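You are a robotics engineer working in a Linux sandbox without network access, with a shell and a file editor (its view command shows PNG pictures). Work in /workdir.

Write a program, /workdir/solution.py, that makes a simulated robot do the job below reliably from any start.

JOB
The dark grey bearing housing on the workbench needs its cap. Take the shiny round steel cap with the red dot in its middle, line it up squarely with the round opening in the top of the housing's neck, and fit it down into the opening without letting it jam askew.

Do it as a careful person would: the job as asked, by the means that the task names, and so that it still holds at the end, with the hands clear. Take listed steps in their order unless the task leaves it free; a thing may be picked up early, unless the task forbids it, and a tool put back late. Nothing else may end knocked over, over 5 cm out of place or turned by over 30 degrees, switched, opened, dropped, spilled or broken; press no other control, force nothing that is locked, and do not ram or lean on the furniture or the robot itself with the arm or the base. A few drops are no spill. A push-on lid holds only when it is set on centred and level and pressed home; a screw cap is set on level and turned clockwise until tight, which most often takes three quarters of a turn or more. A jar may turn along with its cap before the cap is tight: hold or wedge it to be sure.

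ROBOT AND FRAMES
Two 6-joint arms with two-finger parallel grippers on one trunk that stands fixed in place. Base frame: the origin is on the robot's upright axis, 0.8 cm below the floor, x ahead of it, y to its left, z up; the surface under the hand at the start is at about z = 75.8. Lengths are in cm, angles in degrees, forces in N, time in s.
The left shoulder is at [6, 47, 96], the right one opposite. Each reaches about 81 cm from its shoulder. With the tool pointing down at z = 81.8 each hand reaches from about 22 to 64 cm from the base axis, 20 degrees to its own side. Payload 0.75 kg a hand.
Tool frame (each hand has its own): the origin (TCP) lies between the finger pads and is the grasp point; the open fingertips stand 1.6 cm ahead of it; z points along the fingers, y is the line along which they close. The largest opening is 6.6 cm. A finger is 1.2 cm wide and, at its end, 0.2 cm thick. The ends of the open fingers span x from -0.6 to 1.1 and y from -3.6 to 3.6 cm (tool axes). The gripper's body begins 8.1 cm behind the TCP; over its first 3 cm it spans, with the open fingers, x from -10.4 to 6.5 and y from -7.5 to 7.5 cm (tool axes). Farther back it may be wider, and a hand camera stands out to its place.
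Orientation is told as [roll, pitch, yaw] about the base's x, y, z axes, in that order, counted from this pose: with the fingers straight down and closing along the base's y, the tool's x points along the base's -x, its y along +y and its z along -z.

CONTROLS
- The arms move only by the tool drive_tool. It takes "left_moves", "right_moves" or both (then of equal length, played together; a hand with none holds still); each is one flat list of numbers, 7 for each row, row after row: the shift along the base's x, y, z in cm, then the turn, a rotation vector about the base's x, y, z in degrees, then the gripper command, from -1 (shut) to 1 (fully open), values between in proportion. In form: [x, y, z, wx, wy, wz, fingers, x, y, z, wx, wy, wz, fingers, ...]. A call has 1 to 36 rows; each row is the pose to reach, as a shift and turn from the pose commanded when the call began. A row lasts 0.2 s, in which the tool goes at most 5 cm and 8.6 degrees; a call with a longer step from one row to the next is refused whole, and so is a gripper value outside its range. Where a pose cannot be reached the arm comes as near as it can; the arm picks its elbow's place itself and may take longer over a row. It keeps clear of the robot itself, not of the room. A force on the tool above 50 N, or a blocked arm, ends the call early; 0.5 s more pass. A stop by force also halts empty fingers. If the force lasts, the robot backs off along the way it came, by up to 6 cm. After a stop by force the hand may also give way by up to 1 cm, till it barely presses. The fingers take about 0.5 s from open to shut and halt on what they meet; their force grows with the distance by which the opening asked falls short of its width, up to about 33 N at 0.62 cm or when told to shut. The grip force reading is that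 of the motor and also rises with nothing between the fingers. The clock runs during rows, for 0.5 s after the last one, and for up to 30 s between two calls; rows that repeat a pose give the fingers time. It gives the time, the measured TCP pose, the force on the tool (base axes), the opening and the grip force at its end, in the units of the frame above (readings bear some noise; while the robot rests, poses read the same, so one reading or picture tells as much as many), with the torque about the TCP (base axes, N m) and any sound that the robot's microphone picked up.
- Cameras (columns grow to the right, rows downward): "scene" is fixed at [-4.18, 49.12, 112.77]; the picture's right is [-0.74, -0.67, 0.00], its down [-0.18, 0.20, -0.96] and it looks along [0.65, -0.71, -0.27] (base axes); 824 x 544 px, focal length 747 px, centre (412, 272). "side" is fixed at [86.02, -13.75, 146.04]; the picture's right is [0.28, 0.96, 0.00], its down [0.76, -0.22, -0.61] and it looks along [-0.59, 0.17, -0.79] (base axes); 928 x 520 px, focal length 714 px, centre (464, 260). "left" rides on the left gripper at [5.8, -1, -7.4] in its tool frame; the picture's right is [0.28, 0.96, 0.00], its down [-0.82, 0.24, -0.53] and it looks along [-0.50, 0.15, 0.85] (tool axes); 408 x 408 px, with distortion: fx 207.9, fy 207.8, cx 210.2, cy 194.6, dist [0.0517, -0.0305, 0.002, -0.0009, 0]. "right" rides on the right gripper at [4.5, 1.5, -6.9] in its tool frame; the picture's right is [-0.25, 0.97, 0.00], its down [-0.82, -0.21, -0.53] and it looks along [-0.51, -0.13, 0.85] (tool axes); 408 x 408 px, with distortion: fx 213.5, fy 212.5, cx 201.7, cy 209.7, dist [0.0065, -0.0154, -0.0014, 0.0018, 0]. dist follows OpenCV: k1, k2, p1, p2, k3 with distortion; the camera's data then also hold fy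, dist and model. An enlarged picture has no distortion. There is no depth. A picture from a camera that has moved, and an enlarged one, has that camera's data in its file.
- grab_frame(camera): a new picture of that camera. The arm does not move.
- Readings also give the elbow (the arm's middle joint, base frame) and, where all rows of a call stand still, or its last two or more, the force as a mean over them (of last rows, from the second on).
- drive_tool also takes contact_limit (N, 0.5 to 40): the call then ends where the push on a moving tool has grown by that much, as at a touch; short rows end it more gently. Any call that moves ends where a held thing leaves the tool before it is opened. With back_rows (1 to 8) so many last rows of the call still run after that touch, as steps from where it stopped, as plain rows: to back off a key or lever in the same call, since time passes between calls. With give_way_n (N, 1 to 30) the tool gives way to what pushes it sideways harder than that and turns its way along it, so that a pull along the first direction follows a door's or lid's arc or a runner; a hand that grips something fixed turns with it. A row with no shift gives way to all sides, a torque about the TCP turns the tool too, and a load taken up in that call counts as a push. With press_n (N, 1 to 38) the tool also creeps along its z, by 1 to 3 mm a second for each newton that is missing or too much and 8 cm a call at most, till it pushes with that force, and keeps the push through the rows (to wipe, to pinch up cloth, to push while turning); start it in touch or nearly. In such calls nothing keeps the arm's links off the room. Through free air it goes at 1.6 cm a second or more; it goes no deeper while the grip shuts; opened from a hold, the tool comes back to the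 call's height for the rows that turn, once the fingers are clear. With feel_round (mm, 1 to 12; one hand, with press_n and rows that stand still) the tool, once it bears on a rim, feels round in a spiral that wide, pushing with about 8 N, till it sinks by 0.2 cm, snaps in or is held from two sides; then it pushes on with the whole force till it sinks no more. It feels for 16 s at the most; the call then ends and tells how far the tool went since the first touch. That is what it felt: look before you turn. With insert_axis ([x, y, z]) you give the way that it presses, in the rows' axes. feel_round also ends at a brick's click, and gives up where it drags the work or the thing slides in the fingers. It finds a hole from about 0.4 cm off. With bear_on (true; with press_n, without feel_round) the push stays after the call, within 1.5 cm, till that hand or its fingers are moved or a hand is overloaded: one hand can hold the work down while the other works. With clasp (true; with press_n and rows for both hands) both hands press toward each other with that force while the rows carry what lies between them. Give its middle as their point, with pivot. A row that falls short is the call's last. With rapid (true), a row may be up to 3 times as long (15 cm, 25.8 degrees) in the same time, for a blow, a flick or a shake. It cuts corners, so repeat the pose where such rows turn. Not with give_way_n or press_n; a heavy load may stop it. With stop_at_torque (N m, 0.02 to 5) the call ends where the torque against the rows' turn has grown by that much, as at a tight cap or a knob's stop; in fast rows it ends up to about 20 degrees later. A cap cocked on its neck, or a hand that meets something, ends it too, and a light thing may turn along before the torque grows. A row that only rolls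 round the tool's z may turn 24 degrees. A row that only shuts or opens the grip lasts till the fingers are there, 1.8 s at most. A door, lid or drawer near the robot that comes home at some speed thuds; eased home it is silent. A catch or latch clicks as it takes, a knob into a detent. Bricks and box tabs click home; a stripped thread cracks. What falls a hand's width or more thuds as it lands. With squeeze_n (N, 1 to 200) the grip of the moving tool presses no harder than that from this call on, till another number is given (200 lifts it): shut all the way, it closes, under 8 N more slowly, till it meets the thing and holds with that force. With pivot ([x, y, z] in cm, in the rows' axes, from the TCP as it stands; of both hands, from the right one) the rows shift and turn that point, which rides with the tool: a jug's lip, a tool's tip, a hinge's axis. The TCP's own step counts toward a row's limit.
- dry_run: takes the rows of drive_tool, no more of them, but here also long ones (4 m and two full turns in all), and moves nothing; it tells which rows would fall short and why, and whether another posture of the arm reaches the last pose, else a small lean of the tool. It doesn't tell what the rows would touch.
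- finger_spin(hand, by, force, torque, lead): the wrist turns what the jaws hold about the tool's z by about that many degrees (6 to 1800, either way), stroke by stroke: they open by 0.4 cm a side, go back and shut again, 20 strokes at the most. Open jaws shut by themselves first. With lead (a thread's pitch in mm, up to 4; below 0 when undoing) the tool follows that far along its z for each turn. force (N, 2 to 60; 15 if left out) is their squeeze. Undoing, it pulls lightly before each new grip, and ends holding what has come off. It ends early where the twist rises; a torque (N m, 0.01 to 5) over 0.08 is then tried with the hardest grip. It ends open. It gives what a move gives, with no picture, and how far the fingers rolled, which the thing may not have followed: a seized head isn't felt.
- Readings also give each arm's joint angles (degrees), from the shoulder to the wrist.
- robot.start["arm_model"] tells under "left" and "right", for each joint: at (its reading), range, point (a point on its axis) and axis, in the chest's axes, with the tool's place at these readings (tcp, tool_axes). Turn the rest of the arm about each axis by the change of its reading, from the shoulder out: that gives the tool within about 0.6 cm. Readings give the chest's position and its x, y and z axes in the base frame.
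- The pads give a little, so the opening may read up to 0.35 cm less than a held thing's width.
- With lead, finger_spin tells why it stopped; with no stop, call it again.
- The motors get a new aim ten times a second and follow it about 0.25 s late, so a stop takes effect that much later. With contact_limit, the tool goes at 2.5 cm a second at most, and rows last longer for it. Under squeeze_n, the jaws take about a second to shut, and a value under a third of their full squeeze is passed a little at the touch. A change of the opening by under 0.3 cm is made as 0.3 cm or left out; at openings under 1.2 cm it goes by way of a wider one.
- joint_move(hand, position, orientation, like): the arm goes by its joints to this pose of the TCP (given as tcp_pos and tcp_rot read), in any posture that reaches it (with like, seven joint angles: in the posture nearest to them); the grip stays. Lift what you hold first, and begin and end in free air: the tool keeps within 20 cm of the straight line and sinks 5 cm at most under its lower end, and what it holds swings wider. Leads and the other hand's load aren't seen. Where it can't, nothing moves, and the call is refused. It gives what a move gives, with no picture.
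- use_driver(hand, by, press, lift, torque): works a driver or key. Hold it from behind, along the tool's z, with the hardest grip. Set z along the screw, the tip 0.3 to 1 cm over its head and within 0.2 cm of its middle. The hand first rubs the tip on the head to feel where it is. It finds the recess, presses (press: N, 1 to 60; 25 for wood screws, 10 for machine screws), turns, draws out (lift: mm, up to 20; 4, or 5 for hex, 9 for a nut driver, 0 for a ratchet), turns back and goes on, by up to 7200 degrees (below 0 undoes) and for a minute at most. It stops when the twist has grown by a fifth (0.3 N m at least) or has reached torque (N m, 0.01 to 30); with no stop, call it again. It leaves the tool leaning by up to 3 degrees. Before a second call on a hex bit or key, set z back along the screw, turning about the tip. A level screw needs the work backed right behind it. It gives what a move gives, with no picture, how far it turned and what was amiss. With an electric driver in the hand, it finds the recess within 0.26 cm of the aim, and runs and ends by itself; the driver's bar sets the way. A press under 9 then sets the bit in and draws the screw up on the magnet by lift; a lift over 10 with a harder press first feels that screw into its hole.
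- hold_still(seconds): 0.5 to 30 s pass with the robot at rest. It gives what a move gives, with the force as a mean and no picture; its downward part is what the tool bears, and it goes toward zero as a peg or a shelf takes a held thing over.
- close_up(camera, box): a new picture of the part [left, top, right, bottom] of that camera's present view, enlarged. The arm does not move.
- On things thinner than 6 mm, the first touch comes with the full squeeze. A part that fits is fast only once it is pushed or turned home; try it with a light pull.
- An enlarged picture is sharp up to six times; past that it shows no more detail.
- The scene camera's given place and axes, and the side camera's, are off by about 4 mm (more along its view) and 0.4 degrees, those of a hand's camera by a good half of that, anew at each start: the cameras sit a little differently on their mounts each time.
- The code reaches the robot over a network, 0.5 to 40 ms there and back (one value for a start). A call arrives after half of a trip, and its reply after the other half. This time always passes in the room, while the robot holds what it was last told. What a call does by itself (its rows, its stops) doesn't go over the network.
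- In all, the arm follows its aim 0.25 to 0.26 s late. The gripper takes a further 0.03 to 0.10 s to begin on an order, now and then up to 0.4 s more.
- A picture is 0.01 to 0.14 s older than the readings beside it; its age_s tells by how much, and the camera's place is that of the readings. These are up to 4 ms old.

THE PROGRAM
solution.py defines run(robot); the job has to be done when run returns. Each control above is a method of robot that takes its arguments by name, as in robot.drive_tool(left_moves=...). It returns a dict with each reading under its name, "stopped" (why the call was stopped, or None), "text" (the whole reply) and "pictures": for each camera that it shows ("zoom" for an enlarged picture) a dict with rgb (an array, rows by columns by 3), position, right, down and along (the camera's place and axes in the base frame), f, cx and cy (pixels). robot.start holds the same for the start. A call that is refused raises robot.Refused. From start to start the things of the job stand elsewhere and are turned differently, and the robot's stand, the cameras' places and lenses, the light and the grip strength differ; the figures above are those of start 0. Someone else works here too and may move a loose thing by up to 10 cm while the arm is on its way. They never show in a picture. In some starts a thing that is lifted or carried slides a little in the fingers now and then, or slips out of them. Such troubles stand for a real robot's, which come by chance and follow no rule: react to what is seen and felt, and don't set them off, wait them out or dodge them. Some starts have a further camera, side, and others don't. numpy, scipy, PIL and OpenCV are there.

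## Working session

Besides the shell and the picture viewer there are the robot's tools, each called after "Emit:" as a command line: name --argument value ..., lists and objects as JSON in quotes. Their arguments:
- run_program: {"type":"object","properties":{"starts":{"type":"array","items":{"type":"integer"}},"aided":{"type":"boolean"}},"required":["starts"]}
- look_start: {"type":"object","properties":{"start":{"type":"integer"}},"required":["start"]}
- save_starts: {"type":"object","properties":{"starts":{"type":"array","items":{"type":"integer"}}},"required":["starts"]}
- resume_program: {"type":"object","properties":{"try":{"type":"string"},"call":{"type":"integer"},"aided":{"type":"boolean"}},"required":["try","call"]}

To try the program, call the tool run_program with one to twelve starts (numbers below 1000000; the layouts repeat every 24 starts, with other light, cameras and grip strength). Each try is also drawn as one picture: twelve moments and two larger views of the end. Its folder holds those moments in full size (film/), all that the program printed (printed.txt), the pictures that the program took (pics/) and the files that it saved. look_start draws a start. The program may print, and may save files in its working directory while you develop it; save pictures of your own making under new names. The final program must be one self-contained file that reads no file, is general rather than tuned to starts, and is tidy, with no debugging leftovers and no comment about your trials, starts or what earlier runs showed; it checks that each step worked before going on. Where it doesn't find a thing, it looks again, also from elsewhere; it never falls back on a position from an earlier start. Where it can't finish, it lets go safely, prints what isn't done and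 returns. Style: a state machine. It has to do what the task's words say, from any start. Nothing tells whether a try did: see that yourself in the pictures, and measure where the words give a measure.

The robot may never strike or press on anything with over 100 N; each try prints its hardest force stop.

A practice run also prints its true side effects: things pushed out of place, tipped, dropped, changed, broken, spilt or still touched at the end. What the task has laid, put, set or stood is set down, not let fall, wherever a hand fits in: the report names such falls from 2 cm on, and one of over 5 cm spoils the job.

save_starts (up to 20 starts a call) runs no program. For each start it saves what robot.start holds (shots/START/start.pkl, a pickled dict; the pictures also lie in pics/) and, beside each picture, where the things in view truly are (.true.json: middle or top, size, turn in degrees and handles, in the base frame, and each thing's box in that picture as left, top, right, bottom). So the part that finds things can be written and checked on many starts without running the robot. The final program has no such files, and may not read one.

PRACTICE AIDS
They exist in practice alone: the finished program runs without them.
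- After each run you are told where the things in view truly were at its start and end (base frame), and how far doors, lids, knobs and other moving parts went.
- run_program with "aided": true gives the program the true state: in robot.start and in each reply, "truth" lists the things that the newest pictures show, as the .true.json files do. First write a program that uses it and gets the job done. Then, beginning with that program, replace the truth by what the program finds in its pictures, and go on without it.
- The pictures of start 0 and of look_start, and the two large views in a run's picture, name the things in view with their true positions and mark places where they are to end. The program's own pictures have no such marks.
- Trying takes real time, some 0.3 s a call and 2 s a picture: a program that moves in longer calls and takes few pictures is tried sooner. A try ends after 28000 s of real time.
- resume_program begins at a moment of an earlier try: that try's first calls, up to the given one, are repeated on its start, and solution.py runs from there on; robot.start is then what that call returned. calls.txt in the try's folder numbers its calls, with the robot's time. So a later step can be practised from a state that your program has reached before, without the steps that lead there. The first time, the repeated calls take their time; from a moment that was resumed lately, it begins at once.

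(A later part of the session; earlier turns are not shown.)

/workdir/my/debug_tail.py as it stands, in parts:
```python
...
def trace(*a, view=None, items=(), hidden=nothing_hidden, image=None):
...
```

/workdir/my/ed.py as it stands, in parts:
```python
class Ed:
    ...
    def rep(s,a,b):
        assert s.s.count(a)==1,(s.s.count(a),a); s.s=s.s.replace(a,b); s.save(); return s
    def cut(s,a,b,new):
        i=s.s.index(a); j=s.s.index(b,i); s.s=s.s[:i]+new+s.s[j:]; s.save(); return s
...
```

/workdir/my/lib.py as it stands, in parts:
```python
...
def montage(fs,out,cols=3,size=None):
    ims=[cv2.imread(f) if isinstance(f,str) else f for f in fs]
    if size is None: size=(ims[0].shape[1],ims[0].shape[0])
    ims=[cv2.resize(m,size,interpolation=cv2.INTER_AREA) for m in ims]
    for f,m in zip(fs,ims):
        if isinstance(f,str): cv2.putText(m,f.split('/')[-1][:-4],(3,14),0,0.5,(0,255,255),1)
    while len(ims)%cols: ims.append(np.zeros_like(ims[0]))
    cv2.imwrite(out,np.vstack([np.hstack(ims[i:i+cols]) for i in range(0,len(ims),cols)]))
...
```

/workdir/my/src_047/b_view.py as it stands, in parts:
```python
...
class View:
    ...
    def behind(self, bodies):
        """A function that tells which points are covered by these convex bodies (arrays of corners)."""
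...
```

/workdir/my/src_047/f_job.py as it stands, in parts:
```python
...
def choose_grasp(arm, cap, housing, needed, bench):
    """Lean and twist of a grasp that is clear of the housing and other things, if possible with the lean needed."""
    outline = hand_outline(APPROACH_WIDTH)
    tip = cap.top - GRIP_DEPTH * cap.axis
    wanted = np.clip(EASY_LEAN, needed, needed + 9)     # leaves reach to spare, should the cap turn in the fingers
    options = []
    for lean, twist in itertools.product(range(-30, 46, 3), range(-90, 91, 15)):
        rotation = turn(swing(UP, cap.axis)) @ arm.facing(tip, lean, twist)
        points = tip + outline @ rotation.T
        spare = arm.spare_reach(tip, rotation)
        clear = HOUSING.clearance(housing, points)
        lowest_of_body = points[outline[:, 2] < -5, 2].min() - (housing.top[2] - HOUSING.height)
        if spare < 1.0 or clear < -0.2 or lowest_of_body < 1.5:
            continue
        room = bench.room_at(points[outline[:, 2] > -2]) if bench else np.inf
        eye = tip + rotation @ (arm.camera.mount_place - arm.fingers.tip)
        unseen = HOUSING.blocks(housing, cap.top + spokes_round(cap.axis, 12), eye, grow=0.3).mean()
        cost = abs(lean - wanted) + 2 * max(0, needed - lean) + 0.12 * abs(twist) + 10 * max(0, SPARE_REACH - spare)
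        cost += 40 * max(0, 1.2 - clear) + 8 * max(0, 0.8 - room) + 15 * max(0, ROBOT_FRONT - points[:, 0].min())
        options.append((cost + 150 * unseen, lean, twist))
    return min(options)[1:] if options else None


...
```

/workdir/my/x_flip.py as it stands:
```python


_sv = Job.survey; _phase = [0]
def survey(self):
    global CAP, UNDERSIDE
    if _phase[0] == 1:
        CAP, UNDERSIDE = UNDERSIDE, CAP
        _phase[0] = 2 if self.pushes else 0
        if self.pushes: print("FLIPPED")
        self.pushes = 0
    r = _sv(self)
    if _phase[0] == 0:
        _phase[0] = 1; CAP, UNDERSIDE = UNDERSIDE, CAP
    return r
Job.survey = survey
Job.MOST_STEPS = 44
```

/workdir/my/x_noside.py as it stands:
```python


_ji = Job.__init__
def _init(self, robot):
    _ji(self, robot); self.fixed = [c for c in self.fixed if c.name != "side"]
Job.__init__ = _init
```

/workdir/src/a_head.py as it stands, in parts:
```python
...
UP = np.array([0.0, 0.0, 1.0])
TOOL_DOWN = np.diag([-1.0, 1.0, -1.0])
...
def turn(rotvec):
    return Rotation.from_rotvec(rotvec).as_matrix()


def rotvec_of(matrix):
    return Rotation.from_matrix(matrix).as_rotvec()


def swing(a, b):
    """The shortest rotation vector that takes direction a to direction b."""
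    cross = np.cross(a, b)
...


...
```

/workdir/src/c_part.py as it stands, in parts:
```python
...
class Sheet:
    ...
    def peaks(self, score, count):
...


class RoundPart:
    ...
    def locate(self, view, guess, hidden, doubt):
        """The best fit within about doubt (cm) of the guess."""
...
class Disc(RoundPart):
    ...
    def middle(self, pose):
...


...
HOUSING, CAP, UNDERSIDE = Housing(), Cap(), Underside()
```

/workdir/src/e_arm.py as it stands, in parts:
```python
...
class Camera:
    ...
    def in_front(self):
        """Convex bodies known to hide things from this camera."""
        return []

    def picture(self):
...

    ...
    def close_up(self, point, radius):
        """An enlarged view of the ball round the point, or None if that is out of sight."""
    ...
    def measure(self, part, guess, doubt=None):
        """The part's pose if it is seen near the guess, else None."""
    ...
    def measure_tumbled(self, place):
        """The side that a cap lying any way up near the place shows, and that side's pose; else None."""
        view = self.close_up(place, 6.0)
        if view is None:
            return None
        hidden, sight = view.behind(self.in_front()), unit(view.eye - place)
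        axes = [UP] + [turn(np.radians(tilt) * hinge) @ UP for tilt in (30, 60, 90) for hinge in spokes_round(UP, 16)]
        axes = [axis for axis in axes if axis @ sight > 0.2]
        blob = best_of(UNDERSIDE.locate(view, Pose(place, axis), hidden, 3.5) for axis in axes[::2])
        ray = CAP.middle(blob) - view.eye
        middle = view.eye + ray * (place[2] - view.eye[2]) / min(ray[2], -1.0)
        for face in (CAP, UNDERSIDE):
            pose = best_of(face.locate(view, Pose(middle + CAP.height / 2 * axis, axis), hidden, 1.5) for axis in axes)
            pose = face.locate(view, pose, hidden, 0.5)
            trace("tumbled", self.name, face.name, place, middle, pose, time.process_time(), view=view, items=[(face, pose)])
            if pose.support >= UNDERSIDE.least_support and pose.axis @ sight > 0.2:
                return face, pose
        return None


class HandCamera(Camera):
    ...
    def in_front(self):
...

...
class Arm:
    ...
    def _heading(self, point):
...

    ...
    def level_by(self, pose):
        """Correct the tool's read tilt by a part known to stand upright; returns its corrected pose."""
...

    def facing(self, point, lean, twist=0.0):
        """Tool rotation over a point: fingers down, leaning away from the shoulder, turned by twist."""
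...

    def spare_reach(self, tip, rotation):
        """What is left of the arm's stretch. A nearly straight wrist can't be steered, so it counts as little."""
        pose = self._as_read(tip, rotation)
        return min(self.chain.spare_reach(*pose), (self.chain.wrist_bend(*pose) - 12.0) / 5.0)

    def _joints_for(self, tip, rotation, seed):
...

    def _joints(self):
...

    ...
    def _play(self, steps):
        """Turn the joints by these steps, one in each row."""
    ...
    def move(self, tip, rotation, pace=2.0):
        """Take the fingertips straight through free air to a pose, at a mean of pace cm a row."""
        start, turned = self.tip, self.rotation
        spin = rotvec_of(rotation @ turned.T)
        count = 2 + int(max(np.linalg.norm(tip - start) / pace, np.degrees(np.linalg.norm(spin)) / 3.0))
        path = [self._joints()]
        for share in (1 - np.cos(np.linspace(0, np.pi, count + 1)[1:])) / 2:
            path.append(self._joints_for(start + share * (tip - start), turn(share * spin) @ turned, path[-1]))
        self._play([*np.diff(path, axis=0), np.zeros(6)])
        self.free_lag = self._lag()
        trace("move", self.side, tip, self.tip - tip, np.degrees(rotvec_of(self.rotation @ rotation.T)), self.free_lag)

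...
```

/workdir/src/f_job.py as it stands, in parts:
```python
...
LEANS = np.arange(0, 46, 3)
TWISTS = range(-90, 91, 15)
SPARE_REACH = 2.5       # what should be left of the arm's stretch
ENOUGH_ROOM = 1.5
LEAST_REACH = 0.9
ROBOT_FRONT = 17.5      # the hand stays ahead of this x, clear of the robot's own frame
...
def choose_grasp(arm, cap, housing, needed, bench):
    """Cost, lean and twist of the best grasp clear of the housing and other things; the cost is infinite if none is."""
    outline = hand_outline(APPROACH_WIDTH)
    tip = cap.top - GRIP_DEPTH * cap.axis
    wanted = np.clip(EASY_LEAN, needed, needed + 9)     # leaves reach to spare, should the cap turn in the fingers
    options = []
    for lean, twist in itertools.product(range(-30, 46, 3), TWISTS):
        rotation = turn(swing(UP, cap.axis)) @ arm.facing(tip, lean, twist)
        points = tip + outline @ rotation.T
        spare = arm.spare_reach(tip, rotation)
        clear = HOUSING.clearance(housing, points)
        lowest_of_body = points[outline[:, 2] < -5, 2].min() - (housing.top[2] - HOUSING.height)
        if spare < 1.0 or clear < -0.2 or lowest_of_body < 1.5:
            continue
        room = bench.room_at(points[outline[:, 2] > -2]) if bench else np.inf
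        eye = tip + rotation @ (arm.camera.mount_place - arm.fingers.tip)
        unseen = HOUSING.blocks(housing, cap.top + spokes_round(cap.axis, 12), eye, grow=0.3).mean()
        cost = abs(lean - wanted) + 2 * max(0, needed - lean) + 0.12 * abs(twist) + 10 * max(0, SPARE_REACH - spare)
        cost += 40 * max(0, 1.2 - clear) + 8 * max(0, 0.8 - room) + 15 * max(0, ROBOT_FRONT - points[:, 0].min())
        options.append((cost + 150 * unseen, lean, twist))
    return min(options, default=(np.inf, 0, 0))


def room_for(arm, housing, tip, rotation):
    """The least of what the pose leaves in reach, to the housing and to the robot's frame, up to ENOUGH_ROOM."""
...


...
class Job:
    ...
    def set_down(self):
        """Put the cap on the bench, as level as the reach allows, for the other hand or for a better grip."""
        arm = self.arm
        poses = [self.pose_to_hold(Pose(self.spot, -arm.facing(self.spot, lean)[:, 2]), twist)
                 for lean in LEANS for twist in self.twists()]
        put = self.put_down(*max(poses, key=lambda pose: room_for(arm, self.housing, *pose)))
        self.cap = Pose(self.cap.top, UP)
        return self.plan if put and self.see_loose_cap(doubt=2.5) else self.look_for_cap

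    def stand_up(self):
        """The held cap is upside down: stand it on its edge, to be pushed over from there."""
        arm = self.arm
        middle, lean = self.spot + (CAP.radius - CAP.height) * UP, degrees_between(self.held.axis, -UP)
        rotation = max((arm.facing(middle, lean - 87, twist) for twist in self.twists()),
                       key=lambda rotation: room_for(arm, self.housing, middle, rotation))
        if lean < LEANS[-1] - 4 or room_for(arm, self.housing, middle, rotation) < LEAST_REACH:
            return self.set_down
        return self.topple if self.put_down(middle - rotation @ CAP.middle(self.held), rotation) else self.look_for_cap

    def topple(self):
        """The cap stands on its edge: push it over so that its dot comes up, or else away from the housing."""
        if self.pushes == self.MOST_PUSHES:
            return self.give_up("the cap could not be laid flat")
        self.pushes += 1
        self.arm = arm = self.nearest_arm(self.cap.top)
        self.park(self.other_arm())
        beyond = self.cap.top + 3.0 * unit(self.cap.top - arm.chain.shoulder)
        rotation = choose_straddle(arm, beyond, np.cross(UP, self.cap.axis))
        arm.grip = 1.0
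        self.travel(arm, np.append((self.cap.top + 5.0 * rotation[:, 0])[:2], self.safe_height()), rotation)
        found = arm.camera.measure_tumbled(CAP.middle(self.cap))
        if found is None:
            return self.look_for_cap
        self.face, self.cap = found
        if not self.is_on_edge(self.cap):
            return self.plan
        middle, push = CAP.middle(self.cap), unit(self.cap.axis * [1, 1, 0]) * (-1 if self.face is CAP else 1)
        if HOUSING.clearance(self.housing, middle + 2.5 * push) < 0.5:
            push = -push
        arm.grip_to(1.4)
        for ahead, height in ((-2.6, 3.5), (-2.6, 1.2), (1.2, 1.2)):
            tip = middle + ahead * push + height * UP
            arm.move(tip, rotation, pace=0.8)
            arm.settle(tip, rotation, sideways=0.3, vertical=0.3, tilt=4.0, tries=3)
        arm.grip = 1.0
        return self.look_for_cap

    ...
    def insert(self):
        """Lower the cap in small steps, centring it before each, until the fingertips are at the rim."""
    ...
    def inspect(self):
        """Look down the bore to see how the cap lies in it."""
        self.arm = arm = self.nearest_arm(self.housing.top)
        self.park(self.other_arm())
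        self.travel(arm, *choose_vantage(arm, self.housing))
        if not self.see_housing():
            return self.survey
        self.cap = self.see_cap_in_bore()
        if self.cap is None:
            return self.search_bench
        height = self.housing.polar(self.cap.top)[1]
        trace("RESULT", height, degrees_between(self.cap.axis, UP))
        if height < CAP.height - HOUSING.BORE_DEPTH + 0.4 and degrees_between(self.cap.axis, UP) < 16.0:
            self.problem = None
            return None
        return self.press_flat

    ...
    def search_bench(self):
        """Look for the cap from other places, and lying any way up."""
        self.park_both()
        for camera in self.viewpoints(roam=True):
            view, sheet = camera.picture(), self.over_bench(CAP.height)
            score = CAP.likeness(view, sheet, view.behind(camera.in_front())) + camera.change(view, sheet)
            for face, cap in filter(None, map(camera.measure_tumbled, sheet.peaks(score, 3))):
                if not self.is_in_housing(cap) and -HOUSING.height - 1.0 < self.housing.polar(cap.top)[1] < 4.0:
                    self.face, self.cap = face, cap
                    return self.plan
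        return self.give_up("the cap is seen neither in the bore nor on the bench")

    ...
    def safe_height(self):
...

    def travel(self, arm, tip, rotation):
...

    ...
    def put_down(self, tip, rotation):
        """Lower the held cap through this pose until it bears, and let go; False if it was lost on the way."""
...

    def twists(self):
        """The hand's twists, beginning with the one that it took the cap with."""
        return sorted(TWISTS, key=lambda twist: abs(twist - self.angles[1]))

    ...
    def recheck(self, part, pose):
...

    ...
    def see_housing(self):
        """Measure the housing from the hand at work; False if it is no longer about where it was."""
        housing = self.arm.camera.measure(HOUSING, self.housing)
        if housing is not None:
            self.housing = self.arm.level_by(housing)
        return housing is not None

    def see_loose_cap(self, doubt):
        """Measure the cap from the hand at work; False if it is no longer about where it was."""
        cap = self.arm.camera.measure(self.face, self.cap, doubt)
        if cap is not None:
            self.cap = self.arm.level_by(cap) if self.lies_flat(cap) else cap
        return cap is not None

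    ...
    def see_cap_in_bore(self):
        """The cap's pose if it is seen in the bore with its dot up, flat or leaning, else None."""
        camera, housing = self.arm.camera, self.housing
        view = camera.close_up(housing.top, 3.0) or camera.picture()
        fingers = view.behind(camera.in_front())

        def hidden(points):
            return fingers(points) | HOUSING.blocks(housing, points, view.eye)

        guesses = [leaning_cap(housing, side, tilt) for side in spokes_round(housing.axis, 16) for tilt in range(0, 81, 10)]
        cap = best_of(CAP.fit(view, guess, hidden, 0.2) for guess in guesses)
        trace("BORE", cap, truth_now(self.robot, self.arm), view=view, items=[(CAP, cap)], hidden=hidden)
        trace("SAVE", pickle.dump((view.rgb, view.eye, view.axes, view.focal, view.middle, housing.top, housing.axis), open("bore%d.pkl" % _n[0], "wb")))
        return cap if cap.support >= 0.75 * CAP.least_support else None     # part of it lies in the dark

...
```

```bash
cd /workdir; grep -A3 "STATE inspect" runs/052_start32/log.txt | grep -E "measure|move" | cut -c1-130 | head -6; for s in 38 42 125; do echo $s; grep -E " grasp |spot \[|SET|tumbled" runs/052_start$s/log.txt | cut -c1-170 | sed -n '1,14p'; grep -B2 "STATE stand_up" runs/052_start$s/log.txt | grep held | cut -c55-140 | head -3; done
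```

```text
97.3 move right [ 29.97 -29.14  99.98] [0.18 0.31 1.37] [ 1.47 -0.37 -0.09] -0.12 
101.8 move left [45.7   9.83 84.88] [-0.5   0.2  -1.68] [1.78 0.14 0.23] -1.95 
101.8 measure left housing P([42.88  7.89 80.8 ] [-0.007 -0.033  0.999] s0.27) #30
112.9 move left [45.21 10.03 85.49] [-0.09  0.02 -0.29] [ 0.05  0.16 -0.1 ] -2.20 
114.0 move left [45.85  9.14 84.71] [-0.01 -0.    0.35] [-0.05 -0.22 -0.1 ] -1.88 
114.0 measure left housing P([42.99  7.74 80.43] [-0.049 -0.005  0.999] s0.34) #50
38
9.7 spot [31.34 -2.4  76.51] 57.77 
12.9 grasp right (45 -30) [ 0.08 -0.16  1.75] 0.88 
27.9 spot [32.34 -1.83 76.45] 57.37 
31.1 grasp right (45 60) [ 0.08 -0.16  1.75] 0.88 
40.9 STATE grasp 
60.9 SET P([32.38 -1.79 77.34] [-0.001 -0.004  1.   ] s0.72) [0.04 0.02 0.89] [  44.1   40.4  101.    78.    42.7 -123. ] | z76.0 t0 H[46.8, 1.9] fz12.6 lag1.0 
77.2 spot [29.61 -0.12 76.51] 55.85 
80.2 grasp left (45 -30) [0.29 0.23 1.82] 0.90 
88.0 STATE grasp 
107.3 SET P([29.34  0.03 76.54] [ 0.006 -0.007  1.   ] s0.73) [-0.27  0.18  0.04] [  52.8   36.9  107.6   90.5   27.8 -122.6] | z76.0 t1 H[46.8, 1.9] fz11.1 lag1.0 
118.8 spot [29.9  -0.46 76.51] 55.74 
121.9 grasp left (45 -30) [0.29 0.23 1.82] 0.90 
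131.0 STATE grasp 
151.1 SET P([29.75 -0.46 76.55] [ 0.007 -0.009  1.   ] s0.73) [-0.15  0.02  0.05] [  53.3   37.3  106.9   92.4   26.3 -123.7] | z76.0 t0 H[46.8, 1.9] fz14.3 lag1.0 
.77) P([-0.09 -0.02 -0.25] [-0.722 -0.021 -0.692] s0.77) 3.84 #20
.72) P([-0.27  0.01 -0.3 ] [-0.699  0.004 -0.715] s0.72) 3.84 #32
] s0.72) P([-0.27  0.02 -0.32] [-0.706  0.021 -0.708] s0.72) 3.84 #44
42
10.5 spot [36.47  0.54 75.29] 56.47 
13.7 grasp right (39 -30) [ 0.11 -0.07  2.16] 0.76 
27.5 spot [36.45  0.54 75.25] 55.84 
30.3 grasp right (39 -30) [ 0.11 -0.07  2.16] 0.76 
38.0 STATE grasp 
55.1 SET P([36.49  0.57 75.54] [-0.003 -0.001  1.   ] s0.79) [0.04 0.03 0.28] [ 66.9  42.6  93.6 -65.1  28.2  93.7] | z75.5 t0 H[44.2, 17.0] fz8.9 lag0.9 
68.7 spot [26.08  4.67 76.14] 59.57 
71.8 grasp left (45 30) [0.52 0.17 1.52] 0.90 
79.9 STATE grasp 
105.9 SET P([26.63  4.66 77.27] [ 0.941 -0.335  0.041] s0.80) [-0.01  0.19  0.31] [ 53.6  67.1  41.3  25.1 107.5  32.8] | z76.8 t90 H[44.2, 17.0] fz10.6 lag1.0 
115.6 tumbled left underside [26.06  4.86 77.25] [24.3   5.66 77.25] P([24.17  4.83 77.06] [-0.034 -0.494  0.869] s0.32) 26.55 #32
115.6 tumbled left cap [26.06  4.86 77.25] [24.3   5.66 77.25] P([24.01  5.72 80.14] [-0.183 -0.85   0.494] s0.19) 36.86 #33
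165.1 tumbled side cap [25.5   7.5  76.28] [25.16  3.67 76.28] P([26.66  4.9  77.43] [ 0.936 -0.352 -0.007] s0.69) 66.91 #60
183.1 tumbled left cap [26.1   5.12 77.43] [24.8   5.62 77.43] P([25.28  5.56 77.17] [-0.948  0.317 -0.007] s0.29) 80.50 #61
.78) P([-0.15 -0.01 -0.24] [-0.633 -0.001 -0.774] s0.78) 3.83 #19
 s0.76) P([-0.4   0.   -0.09] [-0.715  0.002 -0.699] s0.76) 3.8 #30
125
10.8 spot [30.2  -2.83 76.67] 56.53 
14.1 grasp right (45 -30) [-0.06  0.09  1.82] 0.87 
23.1 STATE grasp 
54.3 SET P([30.5 -3.2 76.9] [0.999 0.018 0.031] s0.77) [-0.3  -0.39 -0.59] [ 48.5  69.2  36.5  30.7 104.7  47.4] | z77.5 t89 H[33.9, 11.4] fz10.4 lag1.0 
64.0 tumbled right underside [29.9  -3.21 76.88] [30.74 -2.98 76.88] P([29.76 -2.94 77.56] [-1.    -0.011 -0.011] s0.87) 17.71 #13
108.6 tumbled side cap [  3.5  -37.75  76.86] [  2.54 -34.99  76.86] P([  0.05 -35.8   73.29] [-0.492 -0.402  0.772] s0.23) 43.61 #32
108.6 tumbled side underside [  3.5  -37.75  76.86] [  2.54 -34.99  76.86] P([  3.04 -35.2   78.71] [ 0.827 -0.152  0.542] s0.33) 49.47 #33
108.6 tumbled side cap [ 3.5  40.25 76.86] [ 0.45 40.84 76.86] P([ 0.91 40.24 77.13] [ 0.562 -0.826  0.046] s0.14) 62.68 #34
108.6 tumbled side underside [ 3.5  40.25 76.86] [ 0.45 40.84 76.86] P([ 0.06 41.19 76.49] [0.736 0.02  0.676] s0.32) 68.67 #35
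108.6 tumbled side cap [32.   -3.25 76.86] [32.24 -3.27 76.86] P([32.05 -3.27 77.15] [ 0.005 -0.001  1.   ] s0.27) 82.84 #36
108.6 tumbled side underside [32.   -3.25 76.86] [32.24 -3.27 76.86] P([32.05 -3.27 77.16] [ 0.005 -0.001  1.   ] s0.89) 88.58 #37
170.8 spot [31.91 -3.25 76.74] 55.66 
174.0 grasp left (45 45) [0.24 0.09 1.6 ] 0.88 
182.1 STATE grasp 
 s0.73) P([-0.21 -0.01 -0.13] [-0.706 -0.003 -0.708] s0.73) 3.8 #11
] s0.91) P([-0.36 -0.   -0.14] [-0.699  0.003 -0.715] s0.91) 3.8 #46
] s0.96) P([-0.31 -0.   -0.27] [-0.693 -0.004 -0.721] s0.96) 3.8 #59
```

```bash
cd /workdir; python3 - <<'E'
import sys; sys.path.insert(0,'my')
from lib import *
montage(['runs/052_start32/d030.jpg','runs/052_start32/d050.jpg'],'my/a.jpg',2,(760,760))
E
grep -h -A4 "STATE inspect" runs/04[5-8]_start*/log.txt | grep -oE "measure (left|right) housing.*" | grep -oE "s0\.[0-9]+" | sort | tr '\n' ' '
```

```text
s0.39 s0.39 s0.40 s0.43 s0.43 s0.45 s0.46 s0.46 s0.47 s0.48 s0.49 s0.49 s0.49 s0.52 s0.53 s0.53 s0.53 s0.54 s0.54 s0.55 s0.57 s0.58 s0.60 s0.60 s0.61 s0.62 s0.63 s0.63 
```

View /workdir/my/a.jpg

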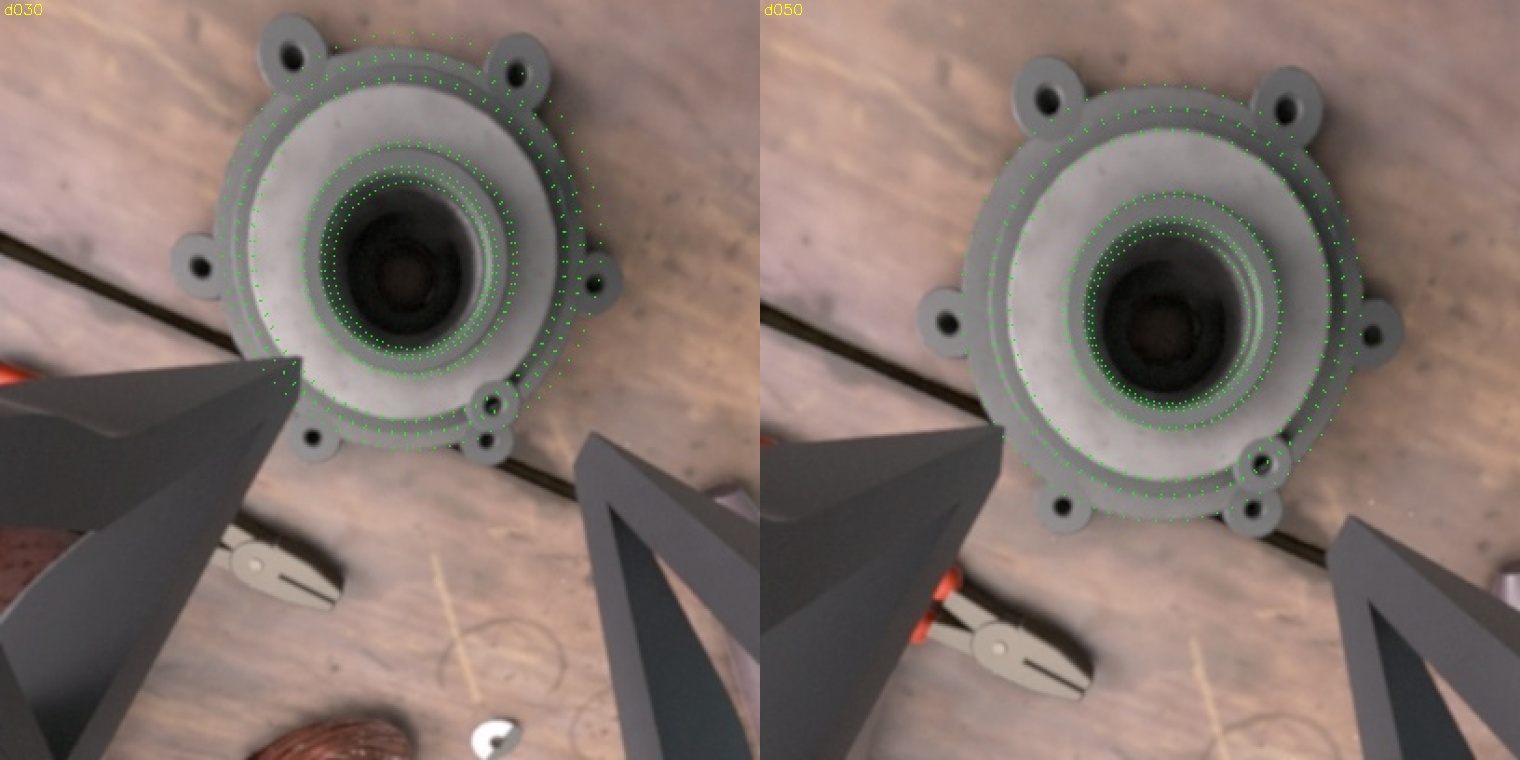

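```bash
cd /workdir/my && python3 - <<'E'
from ed import Ed
e=Ed('f_job.py')
e.cut('''        housing = self.arm.camera.measure(HOUSING, self.housing)
''','''    def see_loose_cap''','''        camera, housing = self.arm.camera, self.housing
        for radius, doubt in ((7.0, 2.5), (4.2, 0.6)):
            view = camera.close_up(housing.top, radius) or camera.picture()
            housing = HOUSING.locate(view, housing, view.behind(camera.in_front()), doubt)
            trace("near housing", radius, housing, view=view, items=[(HOUSING, housing)])
        if housing.support < HOUSING.least_support:
            return False
        self.housing = self.arm.level_by(housing)
        return True

''')
e.rep('''        if not self.see_housing():
            return self.survey
''','''        if not self.see_housing():
            return self.search_bench if self.recheck(HOUSING, self.housing) else self.survey
''')
e.cut('''        rotation = max((arm.facing(middle, lean - 87''','''    def topple(self):''','''        twist = max(self.twists(135), key=lambda t: room_for(arm, self.housing, middle, arm.facing(middle, lean - 87, t)))
        rotation = arm.facing(middle, lean - 87, twist)
        trace("TWIST", lean, twist, room_for(arm, self.housing, middle, rotation))
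        if lean < LEANS[-1] - 4 or room_for(arm, self.housing, middle, rotation) < LEAST_REACH:
            return self.set_down
        self.travel(arm, np.append(middle[:2], self.safe_height()), arm.facing(middle, 0, twist))
        return self.topple if self.put_down(middle - rotation @ CAP.middle(self.held), rotation) else self.look_for_cap

''')
e.rep('''    def twists(self):
        """The hand's twists, beginning with the one that it took the cap with."""
        return sorted(TWISTS, key''','''    def twists(self, most):
        """The hand's twists, beginning with the one that it took the cap with."""
        return sorted(range(-most, most + 1, 15), key''')
e.rep('for twist in self.twists()]','for twist in self.twists(90)]')
e.rep('''TWISTS = range(-90, 91, 15)
''','')
e.rep('''itertools.product(range(-30, 46, 3), TWISTS)''','''itertools.product(range(-30, 46, 3), range(-90, 91, 15))''')
e.rep('''            for face, cap in filter(None, map(camera.measure_tumbled, sheet.peaks(score, 3))):''','''            places = sheet.peaks(score * (sheet.points[..., 0] > ROBOT_FRONT), 3)
            for face, cap in filter(None, map(camera.measure_tumbled, places)):''')
a=Ed('e_arm.py')
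a.rep('''axis, axis), hidden, 1.5) for axis in axes)''','''axis, axis), hidden, 2.5) for axis in axes)''')
E
cd ..; python3 my/build.py x_flip.py
```

```text
1495 lines
```

Emit:
run_program --starts '[32,38,42,125]' --aided true

```text
start 32: the program ran to its end; ended at 422 s after 339 calls; force stops 0; side effects: none; picture: runs/053_start32/film.png
truly, at the start (base frame, cm): steel cap middle [45.1, -12.2, 75.0], turned 94.0 degrees; bearing housing bore top [42.9, 8.1, 75.9], turned 88.0 degrees; bearing housing middle [42.9, 8.1, 78.0], turned 88.0 degrees; combination pliers middle [55.6, 3.0, 75.1], turned 84.0 degrees; combination pliers handle middle [57.4, 2.9, 75.1], turned to 0.0 degrees (shut 0.0, open 32.0); bent washer's raised half middle [62.9, 23.5, 74.6], turned to 0.0 degrees (shut 0.0, open 30.0); bent washer middle [63.0, 24.9, 74.6], turned 88.0 degrees; tied copper hank middle [70.5, 15.9, 75.5], turned 163.0 degrees; tied copper hank middle [67.7, -6.0, 75.8], turned 103.0 degrees
truly, at the end (base frame, cm): steel cap middle [42.9, 8.1, 76.6], turned 25.0 degrees; bearing housing bore top [42.9, 8.1, 75.9], turned 88.0 degrees; bearing housing middle [42.9, 8.1, 78.0], turned 88.0 degrees; long screwdriver middle [51.2, -39.2, 75.4], turned 96.0 degrees; steel hammer middle [52.7, 35.9, 75.7], turned 50.0 degrees; bent washer's raised half middle [62.9, 23.5, 74.6], turned to 0.0 degrees (shut 0.0, open 30.0)
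truly, parts that move: combination pliers handle turns from 0 (shut) to 32 (open) degrees: 0 at the start, 0 to 0 on the way, 0 at the end; bent washer's raised half turns from 0 (shut) to 30 (open) degrees: 0 at the start, 0 to 0 on the way, 0 at the end
survey plan choose approa Lcap survey plan choose approa grasp stand_ topple interrupted: the arm took another posture
recove Lcap survey FLIPPED
inspec search plan topple Lcap survey plan approa grasp carry line_u insert line_u insert line_u insert releas inspec Done: the cap lies level at the bottom of the bore.

start 38: the program ran to its end; ended at 125 s after 110 calls; force stops 0; side effects: none; picture: runs/053_start38/film.png
truly, at the start (base frame, cm): steel cap middle [46.1, -18.0, 76.0], turned 83.0 degrees; bearing housing bore top [46.8, 1.9, 76.9], turned 87.0 degrees; bearing housing middle [46.8, 1.9, 79.0], turned 87.0 degrees; bent washer's raised half middle [58.5, 14.8, 75.6], turned to 0.0 degrees (shut 0.0, open 30.0); bent washer middle [59.6, 15.6, 75.6], turned 37.0 degrees; combination pliers middle [58.4, -4.9, 76.1], turned 93.0 degrees; combination pliers handle middle [60.1, -4.7, 76.1], turned to 0.0 degrees (shut 0.0, open 32.0); steel hammer middle [51.2, 27.5, 76.9], turned 57.0 degrees; tied copper hank middle [69.8, -13.2, 76.8], turned 99.0 degrees; long screwdriver middle [51.7, -46.5, 76.4], turned 65.0 degrees; tied copper hank middle [72.1, 11.5, 76.6], turned 103.0 degrees
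truly, at the end (base frame, cm): steel cap middle [29.9, -3.0, 77.4], turned 34.0 degrees; bearing housing bore top [46.8, 1.9, 76.9], turned 87.0 degrees; bearing housing middle [46.8, 1.9, 79.0], turned 87.0 degrees; combination pliers middle [58.4, -4.9, 76.1], turned 93.0 degrees; combination pliers handle middle [60.1, -4.7, 76.1], turned to 0.0 degrees (shut 0.0, open 32.0); steel hammer middle [51.2, 27.5, 76.9], turned 57.0 degrees; bent washer's raised half middle [58.5, 14.8, 75.6], turned to 0.0 degrees (shut 0.0, open 30.0); bent washer middle [59.6, 15.6, 75.6], turned 37.0 degrees; tied copper hank middle [69.8, -13.2, 76.8], turned 99.0 degrees
truly, parts that move: bent washer's raised half turns from 0 (shut) to 30 (open) degrees: 0 at the start, 0 to 0 on the way, 0 at the end; combination pliers handle turns from 0 (shut) to 32 (open) degrees: 0 at the start, 0 to 0 on the way, 0 at the end
survey plan choose approa Lcap survey plan choose approa grasp stand_ topple interrupted: the arm took another posture
recove Lcap survey FLIPPED
plan interrupted: the arm took another posture
recove Lcap survey plan interrupted: the arm took another posture
recove Lcap survey plan interrupted: the arm took another posture
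recove Lcap survey plan interrupted: the arm took another posture
recove Lcap survey plan interrupted: the arm took another posture
recove Lcap survey plan interrupted: the arm took another posture
recove Lcap survey plan interrupted: the arm took another posture
recove Lcap survey plan interrupted: the arm took another posture
interrupted: the arm took another posture
NOT DONE: the cap is not in the housing.

start 42: the program ran to its end; ended at 296 s after 222 calls; force stops 0; side effects: none; picture: runs/053_start42/film.png
truly, at the start (base frame, cm): steel cap middle [44.4, -1.6, 75.5], turned 95.0 degrees; bearing housing bore top [44.2, 17.0, 76.4], turned 88.0 degrees; bearing housing middle [44.2, 17.0, 78.5], turned 88.0 degrees; combination pliers middle [54.9, 8.9, 75.6], turned 83.0 degrees; combination pliers handle middle [56.7, 8.8, 75.6], turned to 0.0 degrees (shut 0.0, open 32.0)
truly, at the end (base frame, cm): steel cap middle [44.1, 17.0, 77.1], turned -29.0 degrees; bearing housing bore top [44.2, 17.0, 76.4], turned 88.0 degrees; bearing housing middle [44.2, 17.0, 78.5], turned 88.0 degrees; long screwdriver middle [49.4, -28.5, 75.8], turned 110.0 degrees; steel hammer middle [50.5, 40.1, 76.4], turned 92.0 degrees; combination pliers middle [54.9, 8.9, 75.6], turned 83.0 degrees; combination pliers handle middle [56.7, 8.8, 75.6], turned to 0.0 degrees (shut 0.0, open 32.0); bent washer middle [62.6, 37.7, 75.1], turned 139.0 degrees; bent washer's raised half middle [63.6, 36.8, 75.1], turned to 0.0 degrees (shut 0.0, open 30.0)
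truly, parts that move: combination pliers handle turns from 0 (shut) to 32 (open) degrees: 0 at the start, 0 to 0 on the way, 0 at the end; bent washer's raised half turns from 0 (shut) to 30 (open) degrees: 0 at the start, 0 to 0 on the way, 0 at the end
survey plan choose approa grasp stand_ set_do plan choose approa grasp stand_ topple Lcap survey FLIPPED
inspec search plan choose approa grasp stand_ topple Lcap survey plan approa grasp carry line_u insert releas inspec Done: the cap lies level at the bottom of the bore.

start 125: the program ran to its end; ended at 315 s after 225 calls; force stops 0; side effects: none; picture: runs/053_start125/film.png
truly, at the start (base frame, cm): steel cap middle [38.1, -8.9, 76.1], turned 96.0 degrees; bearing housing bore top [33.9, 11.4, 77.1], turned 88.0 degrees; combination pliers middle [45.2, 2.1, 76.3], turned 88.0 degrees; bearing housing middle [33.9, 11.4, 79.1], turned 88.0 degrees; combination pliers handle middle [47.0, 2.1, 76.3], turned to 0.0 degrees (shut 0.0, open 32.0); tied copper hank middle [58.8, -2.3, 76.9], turned 104.0 degrees; copper scrap tray middle [63.9, -8.6, 78.4], turned 94.0 degrees; long screwdriver middle [44.7, -33.6, 76.5], turned 109.0 degrees; bent washer's raised half middle [51.3, 28.8, 75.8], turned to 0.0 degrees (shut 0.0, open 30.0); bent washer middle [52.3, 29.8, 75.8], turned 48.0 degrees; steel hammer middle [36.9, 34.5, 77.0], turned 70.0 degrees; tied copper hank middle [68.1, -16.0, 76.9], turned 169.0 degrees; tied copper hank middle [61.2, 17.5, 76.6], turned 148.0 degrees; scrap scale tare button middle [57.0, -42.5, 77.5], slid to -0.0 (shut 0.0, open 0.2)
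truly, at the end (base frame, cm): steel cap middle [33.8, 11.4, 77.7], turned -91.0 degrees; bearing housing bore top [33.9, 11.4, 77.1], turned 88.0 degrees; bearing housing middle [33.9, 11.4, 79.1], turned 88.0 degrees; steel hammer middle [36.9, 34.5, 77.0], turned 70.0 degrees; long screwdriver middle [44.7, -33.6, 76.5], turned 109.0 degrees; bent washer's raised half middle [51.3, 28.8, 75.8], turned to 0.0 degrees (shut 0.0, open 30.0); bent washer middle [52.3, 29.8, 75.8], turned 48.0 degrees; scrap scale tare button middle [57.0, -42.5, 77.5], slid to -0.0 (shut 0.0, open 0.2); combination pliers middle [45.2, 2.1, 76.3], turned 88.0 degrees; combination pliers handle middle [47.0, 2.1, 76.3], turned to 0.0 degrees (shut 0.0, open 32.0); tied copper hank middle [61.2, 17.5, 76.6], turned 148.0 degrees
truly, parts that move: combination pliers handle turns from 0 (shut) to 32 (open) degrees: 0 at the start, 0 to 0 on the way, 0 at the end; bent washer's raised half turns from 0 (shut) to 30 (open) degrees: 0 at the start, 0 to 0 on the way, 0 at the end; scrap scale tare button slides from 0 (shut) to 2 (open) mm: -0 at the start, -0 to -0 on the way, -0 at the end
survey plan choose approa grasp stand_ topple Lcap survey FLIPPED
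inspec search plan choose approa grasp stand_ set_do plan choose approa grasp stand_ topple Lcap survey plan approa grasp carry line_u insert releas inspec Done: the cap lies level at the bottom of the bore.
```

```bash
cd /workdir/my && grep -h "TWIST\|near housing" ../runs/053_start*/log.txt | cut -c1-110; python3 - <<'E'
from ed import Ed
a=Ed('e_arm.py')
a.cut('''        start, turned = self.tip, self.rotation
        spin''','''        self._play([*np.diff''','''        start, first, last = self.tip, self._angles(self.tip, self.rotation), self._angles(tip, rotation)
        spin = max(np.linalg.norm(last - first), np.linalg.norm(rotvec_of(rotation @ self.rotation.T)))
        count = 2 + int(max(np.linalg.norm(tip - start) / pace, np.degrees(spin) / 3.0))
        path = [self._joints()]
        for share in (1 - np.cos(np.linspace(0, np.pi, count + 1)[1:])) / 2:
            point, angles = start + share * (tip - start), first + share * (last - first)
            turned = self._heading(point) @ turn(angles * [1, 1, 0]) @ turn(angles * UP) @ TOOL_DOWN
            path.append(self._joints_for(point, turned, path[-1]))
''')
a.rep('''    def spare_reach(self, tip, rotation):
        """What''','''    def _angles(self, point, rotation):
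        """The tool's lean about two level axes and its twist, as seen from the shoulder."""
        local = self._heading(point).T @ rotation @ TOOL_DOWN.T
        lean = swing(UP, local[:, 2])
        return lean + rotvec_of(turn(-lean) @ local)

    def spare_reach(self, tip, rotation):
        """What''')
E
cd ..; python3 my/build.py x_flip.py x_noside.py
```

```text
26.1 TWIST 44.84 -60 1.50 
98.9 near housing 7.00 P([34.07 11.76 82.85] [ 0.008 -0.007  1.   ] s0.60) #30
98.9 near housing 4.20 P([34.07 11.76 82.85] [ 0.007 -0.008  1.   ] s0.84) #31
148.7 TWIST 45.81 -120 0.33 
190.6 TWIST 44.17 -120 1.21 
304.5 near housing 7.00 P([34.14 11.7  82.83] [-0.006 -0.004  1.   ] s0.62) #85
304.5 near housing 4.20 P([34.14 11.7  82.83] [-0.006 -0.004  1.   ] s0.81) #86
47.4 TWIST 44.80 -90 1.50 
117.0 near housing 7.00 P([42.89  7.82 80.44] [-0.047 -0.005  0.999] s0.38) #39
117.0 near housing 4.20 P([42.88  7.81 80.42] [-0.051 -0.005  0.999] s0.70) #40
411.0 near housing 7.00 P([43.05  7.3  80.91] [-0.01  -0.007  1.   ] s0.45) #166
411.0 near housing 4.20 P([43.06  7.32 80.88] [-0.003 -0.004  1.   ] s0.74) #167
46.0 TWIST 45.09 -120 1.50 
29.0 TWIST 39.40 -105 1.50 
74.4 TWIST 45.58 45 1.50 
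135.5 near housing 7.00 P([43.97 16.9  82.19] [-0.012  0.019  1.   ] s0.59) #43
135.5 near housing 4.20 P([43.97 16.9  82.2 ] [-0.01   0.019  1.   ] s0.83) #44
185.2 TWIST 45.41 45 1.50 
287.7 near housing 7.00 P([43.88 16.96 82.24] [0.004 0.004 1.   ] s0.63) #86
287.7 near housing 4.20 P([43.88 16.97 82.24] [0.005 0.004 1.   ] s0.83) #87
1509 lines
```

Emit:
run_program --starts '[32,38,40,43]' --aided true

```text
start 32: the program ran to its end; ended at 313 s after 214 calls; force stops 0; side effects: none; picture: runs/054_start32/film.png
truly, at the start (base frame, cm): steel cap middle [45.1, -12.2, 75.0], turned 94.0 degrees; bearing housing bore top [42.9, 8.1, 75.9], turned 88.0 degrees; bearing housing middle [42.9, 8.1, 78.0], turned 88.0 degrees; combination pliers middle [55.6, 3.0, 75.1], turned 84.0 degrees; combination pliers handle middle [57.4, 2.9, 75.1], turned to 0.0 degrees (shut 0.0, open 32.0); bent washer's raised half middle [62.9, 23.5, 74.6], turned to 0.0 degrees (shut 0.0, open 30.0); bent washer middle [63.0, 24.9, 74.6], turned 88.0 degrees; tied copper hank middle [70.5, 15.9, 75.5], turned 163.0 degrees; tied copper hank middle [67.7, -6.0, 75.8], turned 103.0 degrees
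truly, at the end (base frame, cm): steel cap middle [42.8, 8.2, 76.6], turned 44.0 degrees; bearing housing bore top [42.9, 8.1, 75.9], turned 88.0 degrees; bearing housing middle [42.9, 8.1, 78.0], turned 88.0 degrees; long screwdriver middle [51.2, -39.2, 75.4], turned 96.0 degrees; steel hammer middle [52.7, 35.9, 75.7], turned 50.0 degrees; bent washer's raised half middle [62.9, 23.5, 74.6], turned to 0.0 degrees (shut 0.0, open 30.0)
truly, parts that move: combination pliers handle turns from 0 (shut) to 32 (open) degrees: 0 at the start, 0 to 0 on the way, 0 at the end; bent washer's raised half turns from 0 (shut) to 30 (open) degrees: 0 at the start, 0 to 0 on the way, 0 at the end
survey plan choose approa grasp stand_ topple Lcap survey FLIPPED
inspec search plan choose approa grasp stand_ topple Lcap survey plan approa grasp carry line_u insert releas inspec Done: the cap lies level at the bottom of the bore.

start 38: the program ran to its end; ended at 267 s after 182 calls; force stops 0; side effects: none; picture: runs/054_start38/film.png
truly, at the start (base frame, cm): steel cap middle [46.1, -18.0, 76.0], turned 83.0 degrees; bearing housing bore top [46.8, 1.9, 76.9], turned 87.0 degrees; bearing housing middle [46.8, 1.9, 79.0], turned 87.0 degrees; bent washer's raised half middle [58.5, 14.8, 75.6], turned to 0.0 degrees (shut 0.0, open 30.0); bent washer middle [59.6, 15.6, 75.6], turned 37.0 degrees; combination pliers middle [58.4, -4.9, 76.1], turned 93.0 degrees; combination pliers handle middle [60.1, -4.7, 76.1], turned to 0.0 degrees (shut 0.0, open 32.0); steel hammer middle [51.2, 27.5, 76.9], turned 57.0 degrees; tied copper hank middle [69.8, -13.2, 76.8], turned 99.0 degrees; long screwdriver middle [51.7, -46.5, 76.4], turned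 65.0 degrees; tied copper hank middle [72.1, 11.5, 76.6], turned 103.0 degrees
truly, at the end (base frame, cm): steel cap middle [46.8, 1.9, 77.6], turned 104.0 degrees; bearing housing bore top [46.8, 1.9, 76.9], turned 87.0 degrees; steel hammer middle [51.2, 27.5, 76.9], turned 57.0 degrees; long screwdriver middle [51.7, -46.5, 76.4], turned 65.0 degrees; bearing housing middle [46.8, 1.9, 79.0], turned 87.0 degrees; bent washer's raised half middle [58.5, 14.8, 75.6], turned to 0.0 degrees (shut 0.0, open 30.0); bent washer middle [59.6, 15.6, 75.6], turned 37.0 degrees
truly, parts that move: bent washer's raised half turns from 0 (shut) to 30 (open) degrees: 0 at the start, 0 to 0 on the way, 0 at the end; combination pliers handle turns from 0 (shut) to 32 (open) degrees: 0 at the start, 0 to 0 on the way, 0 at the end
survey plan choose approa grasp stand_ topple plan approa Lcap survey FLIPPED
inspec search plan topple Lcap survey plan approa grasp carry line_u insert releas inspec Done: the cap lies level at the bottom of the bore.

start 40: the program ran to its end; ended at 1219 s after 321 calls; force stops 0; side effects: none; picture: runs/054_start40/film.png
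truly, at the start (base frame, cm): steel cap middle [34.7, -15.4, 76.2], turned 89.0 degrees; bearing housing bore top [33.0, 5.2, 77.2], turned 89.0 degrees; bearing housing middle [33.0, 5.2, 79.2], turned 89.0 degrees; combination pliers middle [45.8, 1.7, 76.4], turned 74.0 degrees; combination pliers handle middle [47.6, 1.3, 76.4], turned to 0.0 degrees (shut 0.0, open 32.0); tied copper hank middle [57.6, -8.7, 77.0], turned 103.0 degrees; tied copper hank middle [57.8, 11.8, 76.7], turned 89.0 degrees; bent washer's raised half middle [48.2, 26.0, 75.9], turned to 0.0 degrees (shut 0.0, open 30.0); copper scrap tray middle [62.8, -15.8, 78.4], turned 93.0 degrees; bent washer middle [49.0, 27.1, 75.9], turned 57.0 degrees; long screwdriver middle [41.0, -41.2, 76.6], turned 111.0 degrees; tied copper hank middle [67.0, -23.9, 77.0], turned 168.0 degrees; steel hammer middle [39.2, 29.1, 77.0], turned 104.0 degrees; long steel drift middle [75.2, -24.1, 81.7], turned 93.0 degrees
truly, at the end (base frame, cm): steel cap middle [21.6, -7.0, 77.7], turned 69.0 degrees; steel hammer middle [39.2, 29.1, 77.0], turned 104.0 degrees; bent washer's raised half middle [48.2, 26.0, 75.9], turned to 0.0 degrees (shut 0.0, open 30.0); bent washer middle [49.0, 27.1, 75.9], turned 57.0 degrees; long screwdriver middle [41.0, -41.2, 76.6], turned 111.0 degrees; bearing housing middle [33.0, 5.2, 79.2], turned 89.0 degrees; combination pliers middle [45.8, 1.7, 76.4], turned 74.0 degrees; tied copper hank middle [57.8, 11.8, 76.7], turned 89.0 degrees; combination pliers handle middle [47.6, 1.3, 76.4], turned to 0.0 degrees (shut 0.0, open 32.0); tied copper hank middle [57.6, -8.7, 77.0], turned 103.0 degrees; copper scrap tray middle [62.8, -15.8, 78.4], turned 93.0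 degrees; tied copper hank middle [67.0, -23.9, 77.0], turned 168.0 degrees
truly, parts that move: combination pliers handle turns from 0 (shut) to 32 (open) degrees: 0 at the start, 0 to 0 on the way, 0 at the end; bent washer's raised half turns from 0 (shut) to 30 (open) degrees: 0 at the start, 0 to 0 on the way, 0 at the end
survey plan choose approa Lcap survey plan choose approa grasp stand_ topple Lcap survey FLIPPED
inspec search plan choose approa grasp stand_ topple interrupted: the hand rests on something
recove Lcap survey inspec search plan topple Lcap survey inspec search plan topple plan choose approa Lcap survey inspec search plan topple NOT DONE: the cap is not in the housing.

start 43: the program ran to its end; ended at 283 s after 179 calls; force stops 0; side effects: none; picture: runs/054_start43/film.png
truly, at the start (base frame, cm): steel cap middle [52.4, -3.2, 76.2], turned 89.0 degrees; bearing housing bore top [51.1, 16.8, 77.2], turned 93.0 degrees; bearing housing middle [51.1, 16.8, 79.2], turned 93.0 degrees; combination pliers middle [63.2, 12.4, 76.3], turned 60.0 degrees; combination pliers handle middle [64.8, 11.6, 76.3], turned to 0.0 degrees (shut 0.0, open 32.0); steel hammer middle [61.1, 37.5, 77.2], turned 84.0 degrees
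truly, at the end (base frame, cm): steel cap middle [51.1, 16.9, 77.8], turned 5.0 degrees; bearing housing bore top [51.1, 16.8, 77.2], turned 93.0 degrees; bearing housing middle [51.1, 16.8, 79.2], turned 93.0 degrees; steel hammer middle [61.1, 37.5, 77.2], turned 84.0 degrees; long screwdriver middle [60.2, -36.5, 76.6], turned 119.0 degrees
truly, parts that move: combination pliers handle turns from 0 (shut) to 32 (open) degrees: 0 at the start, 0 to 0 on the way, 0 at the end; bent washer's raised half turns from 0 (shut) to 30 (open) degrees: 0 at the start, 0 to 0 on the way, 0 at the end
survey plan choose approa grasp stand_ topple Lcap survey FLIPPED
inspec search plan choose approa grasp stand_ topple Lcap survey plan approa grasp carry line_u insert releas inspec Done: the cap lies level at the bottom of the bore.
```

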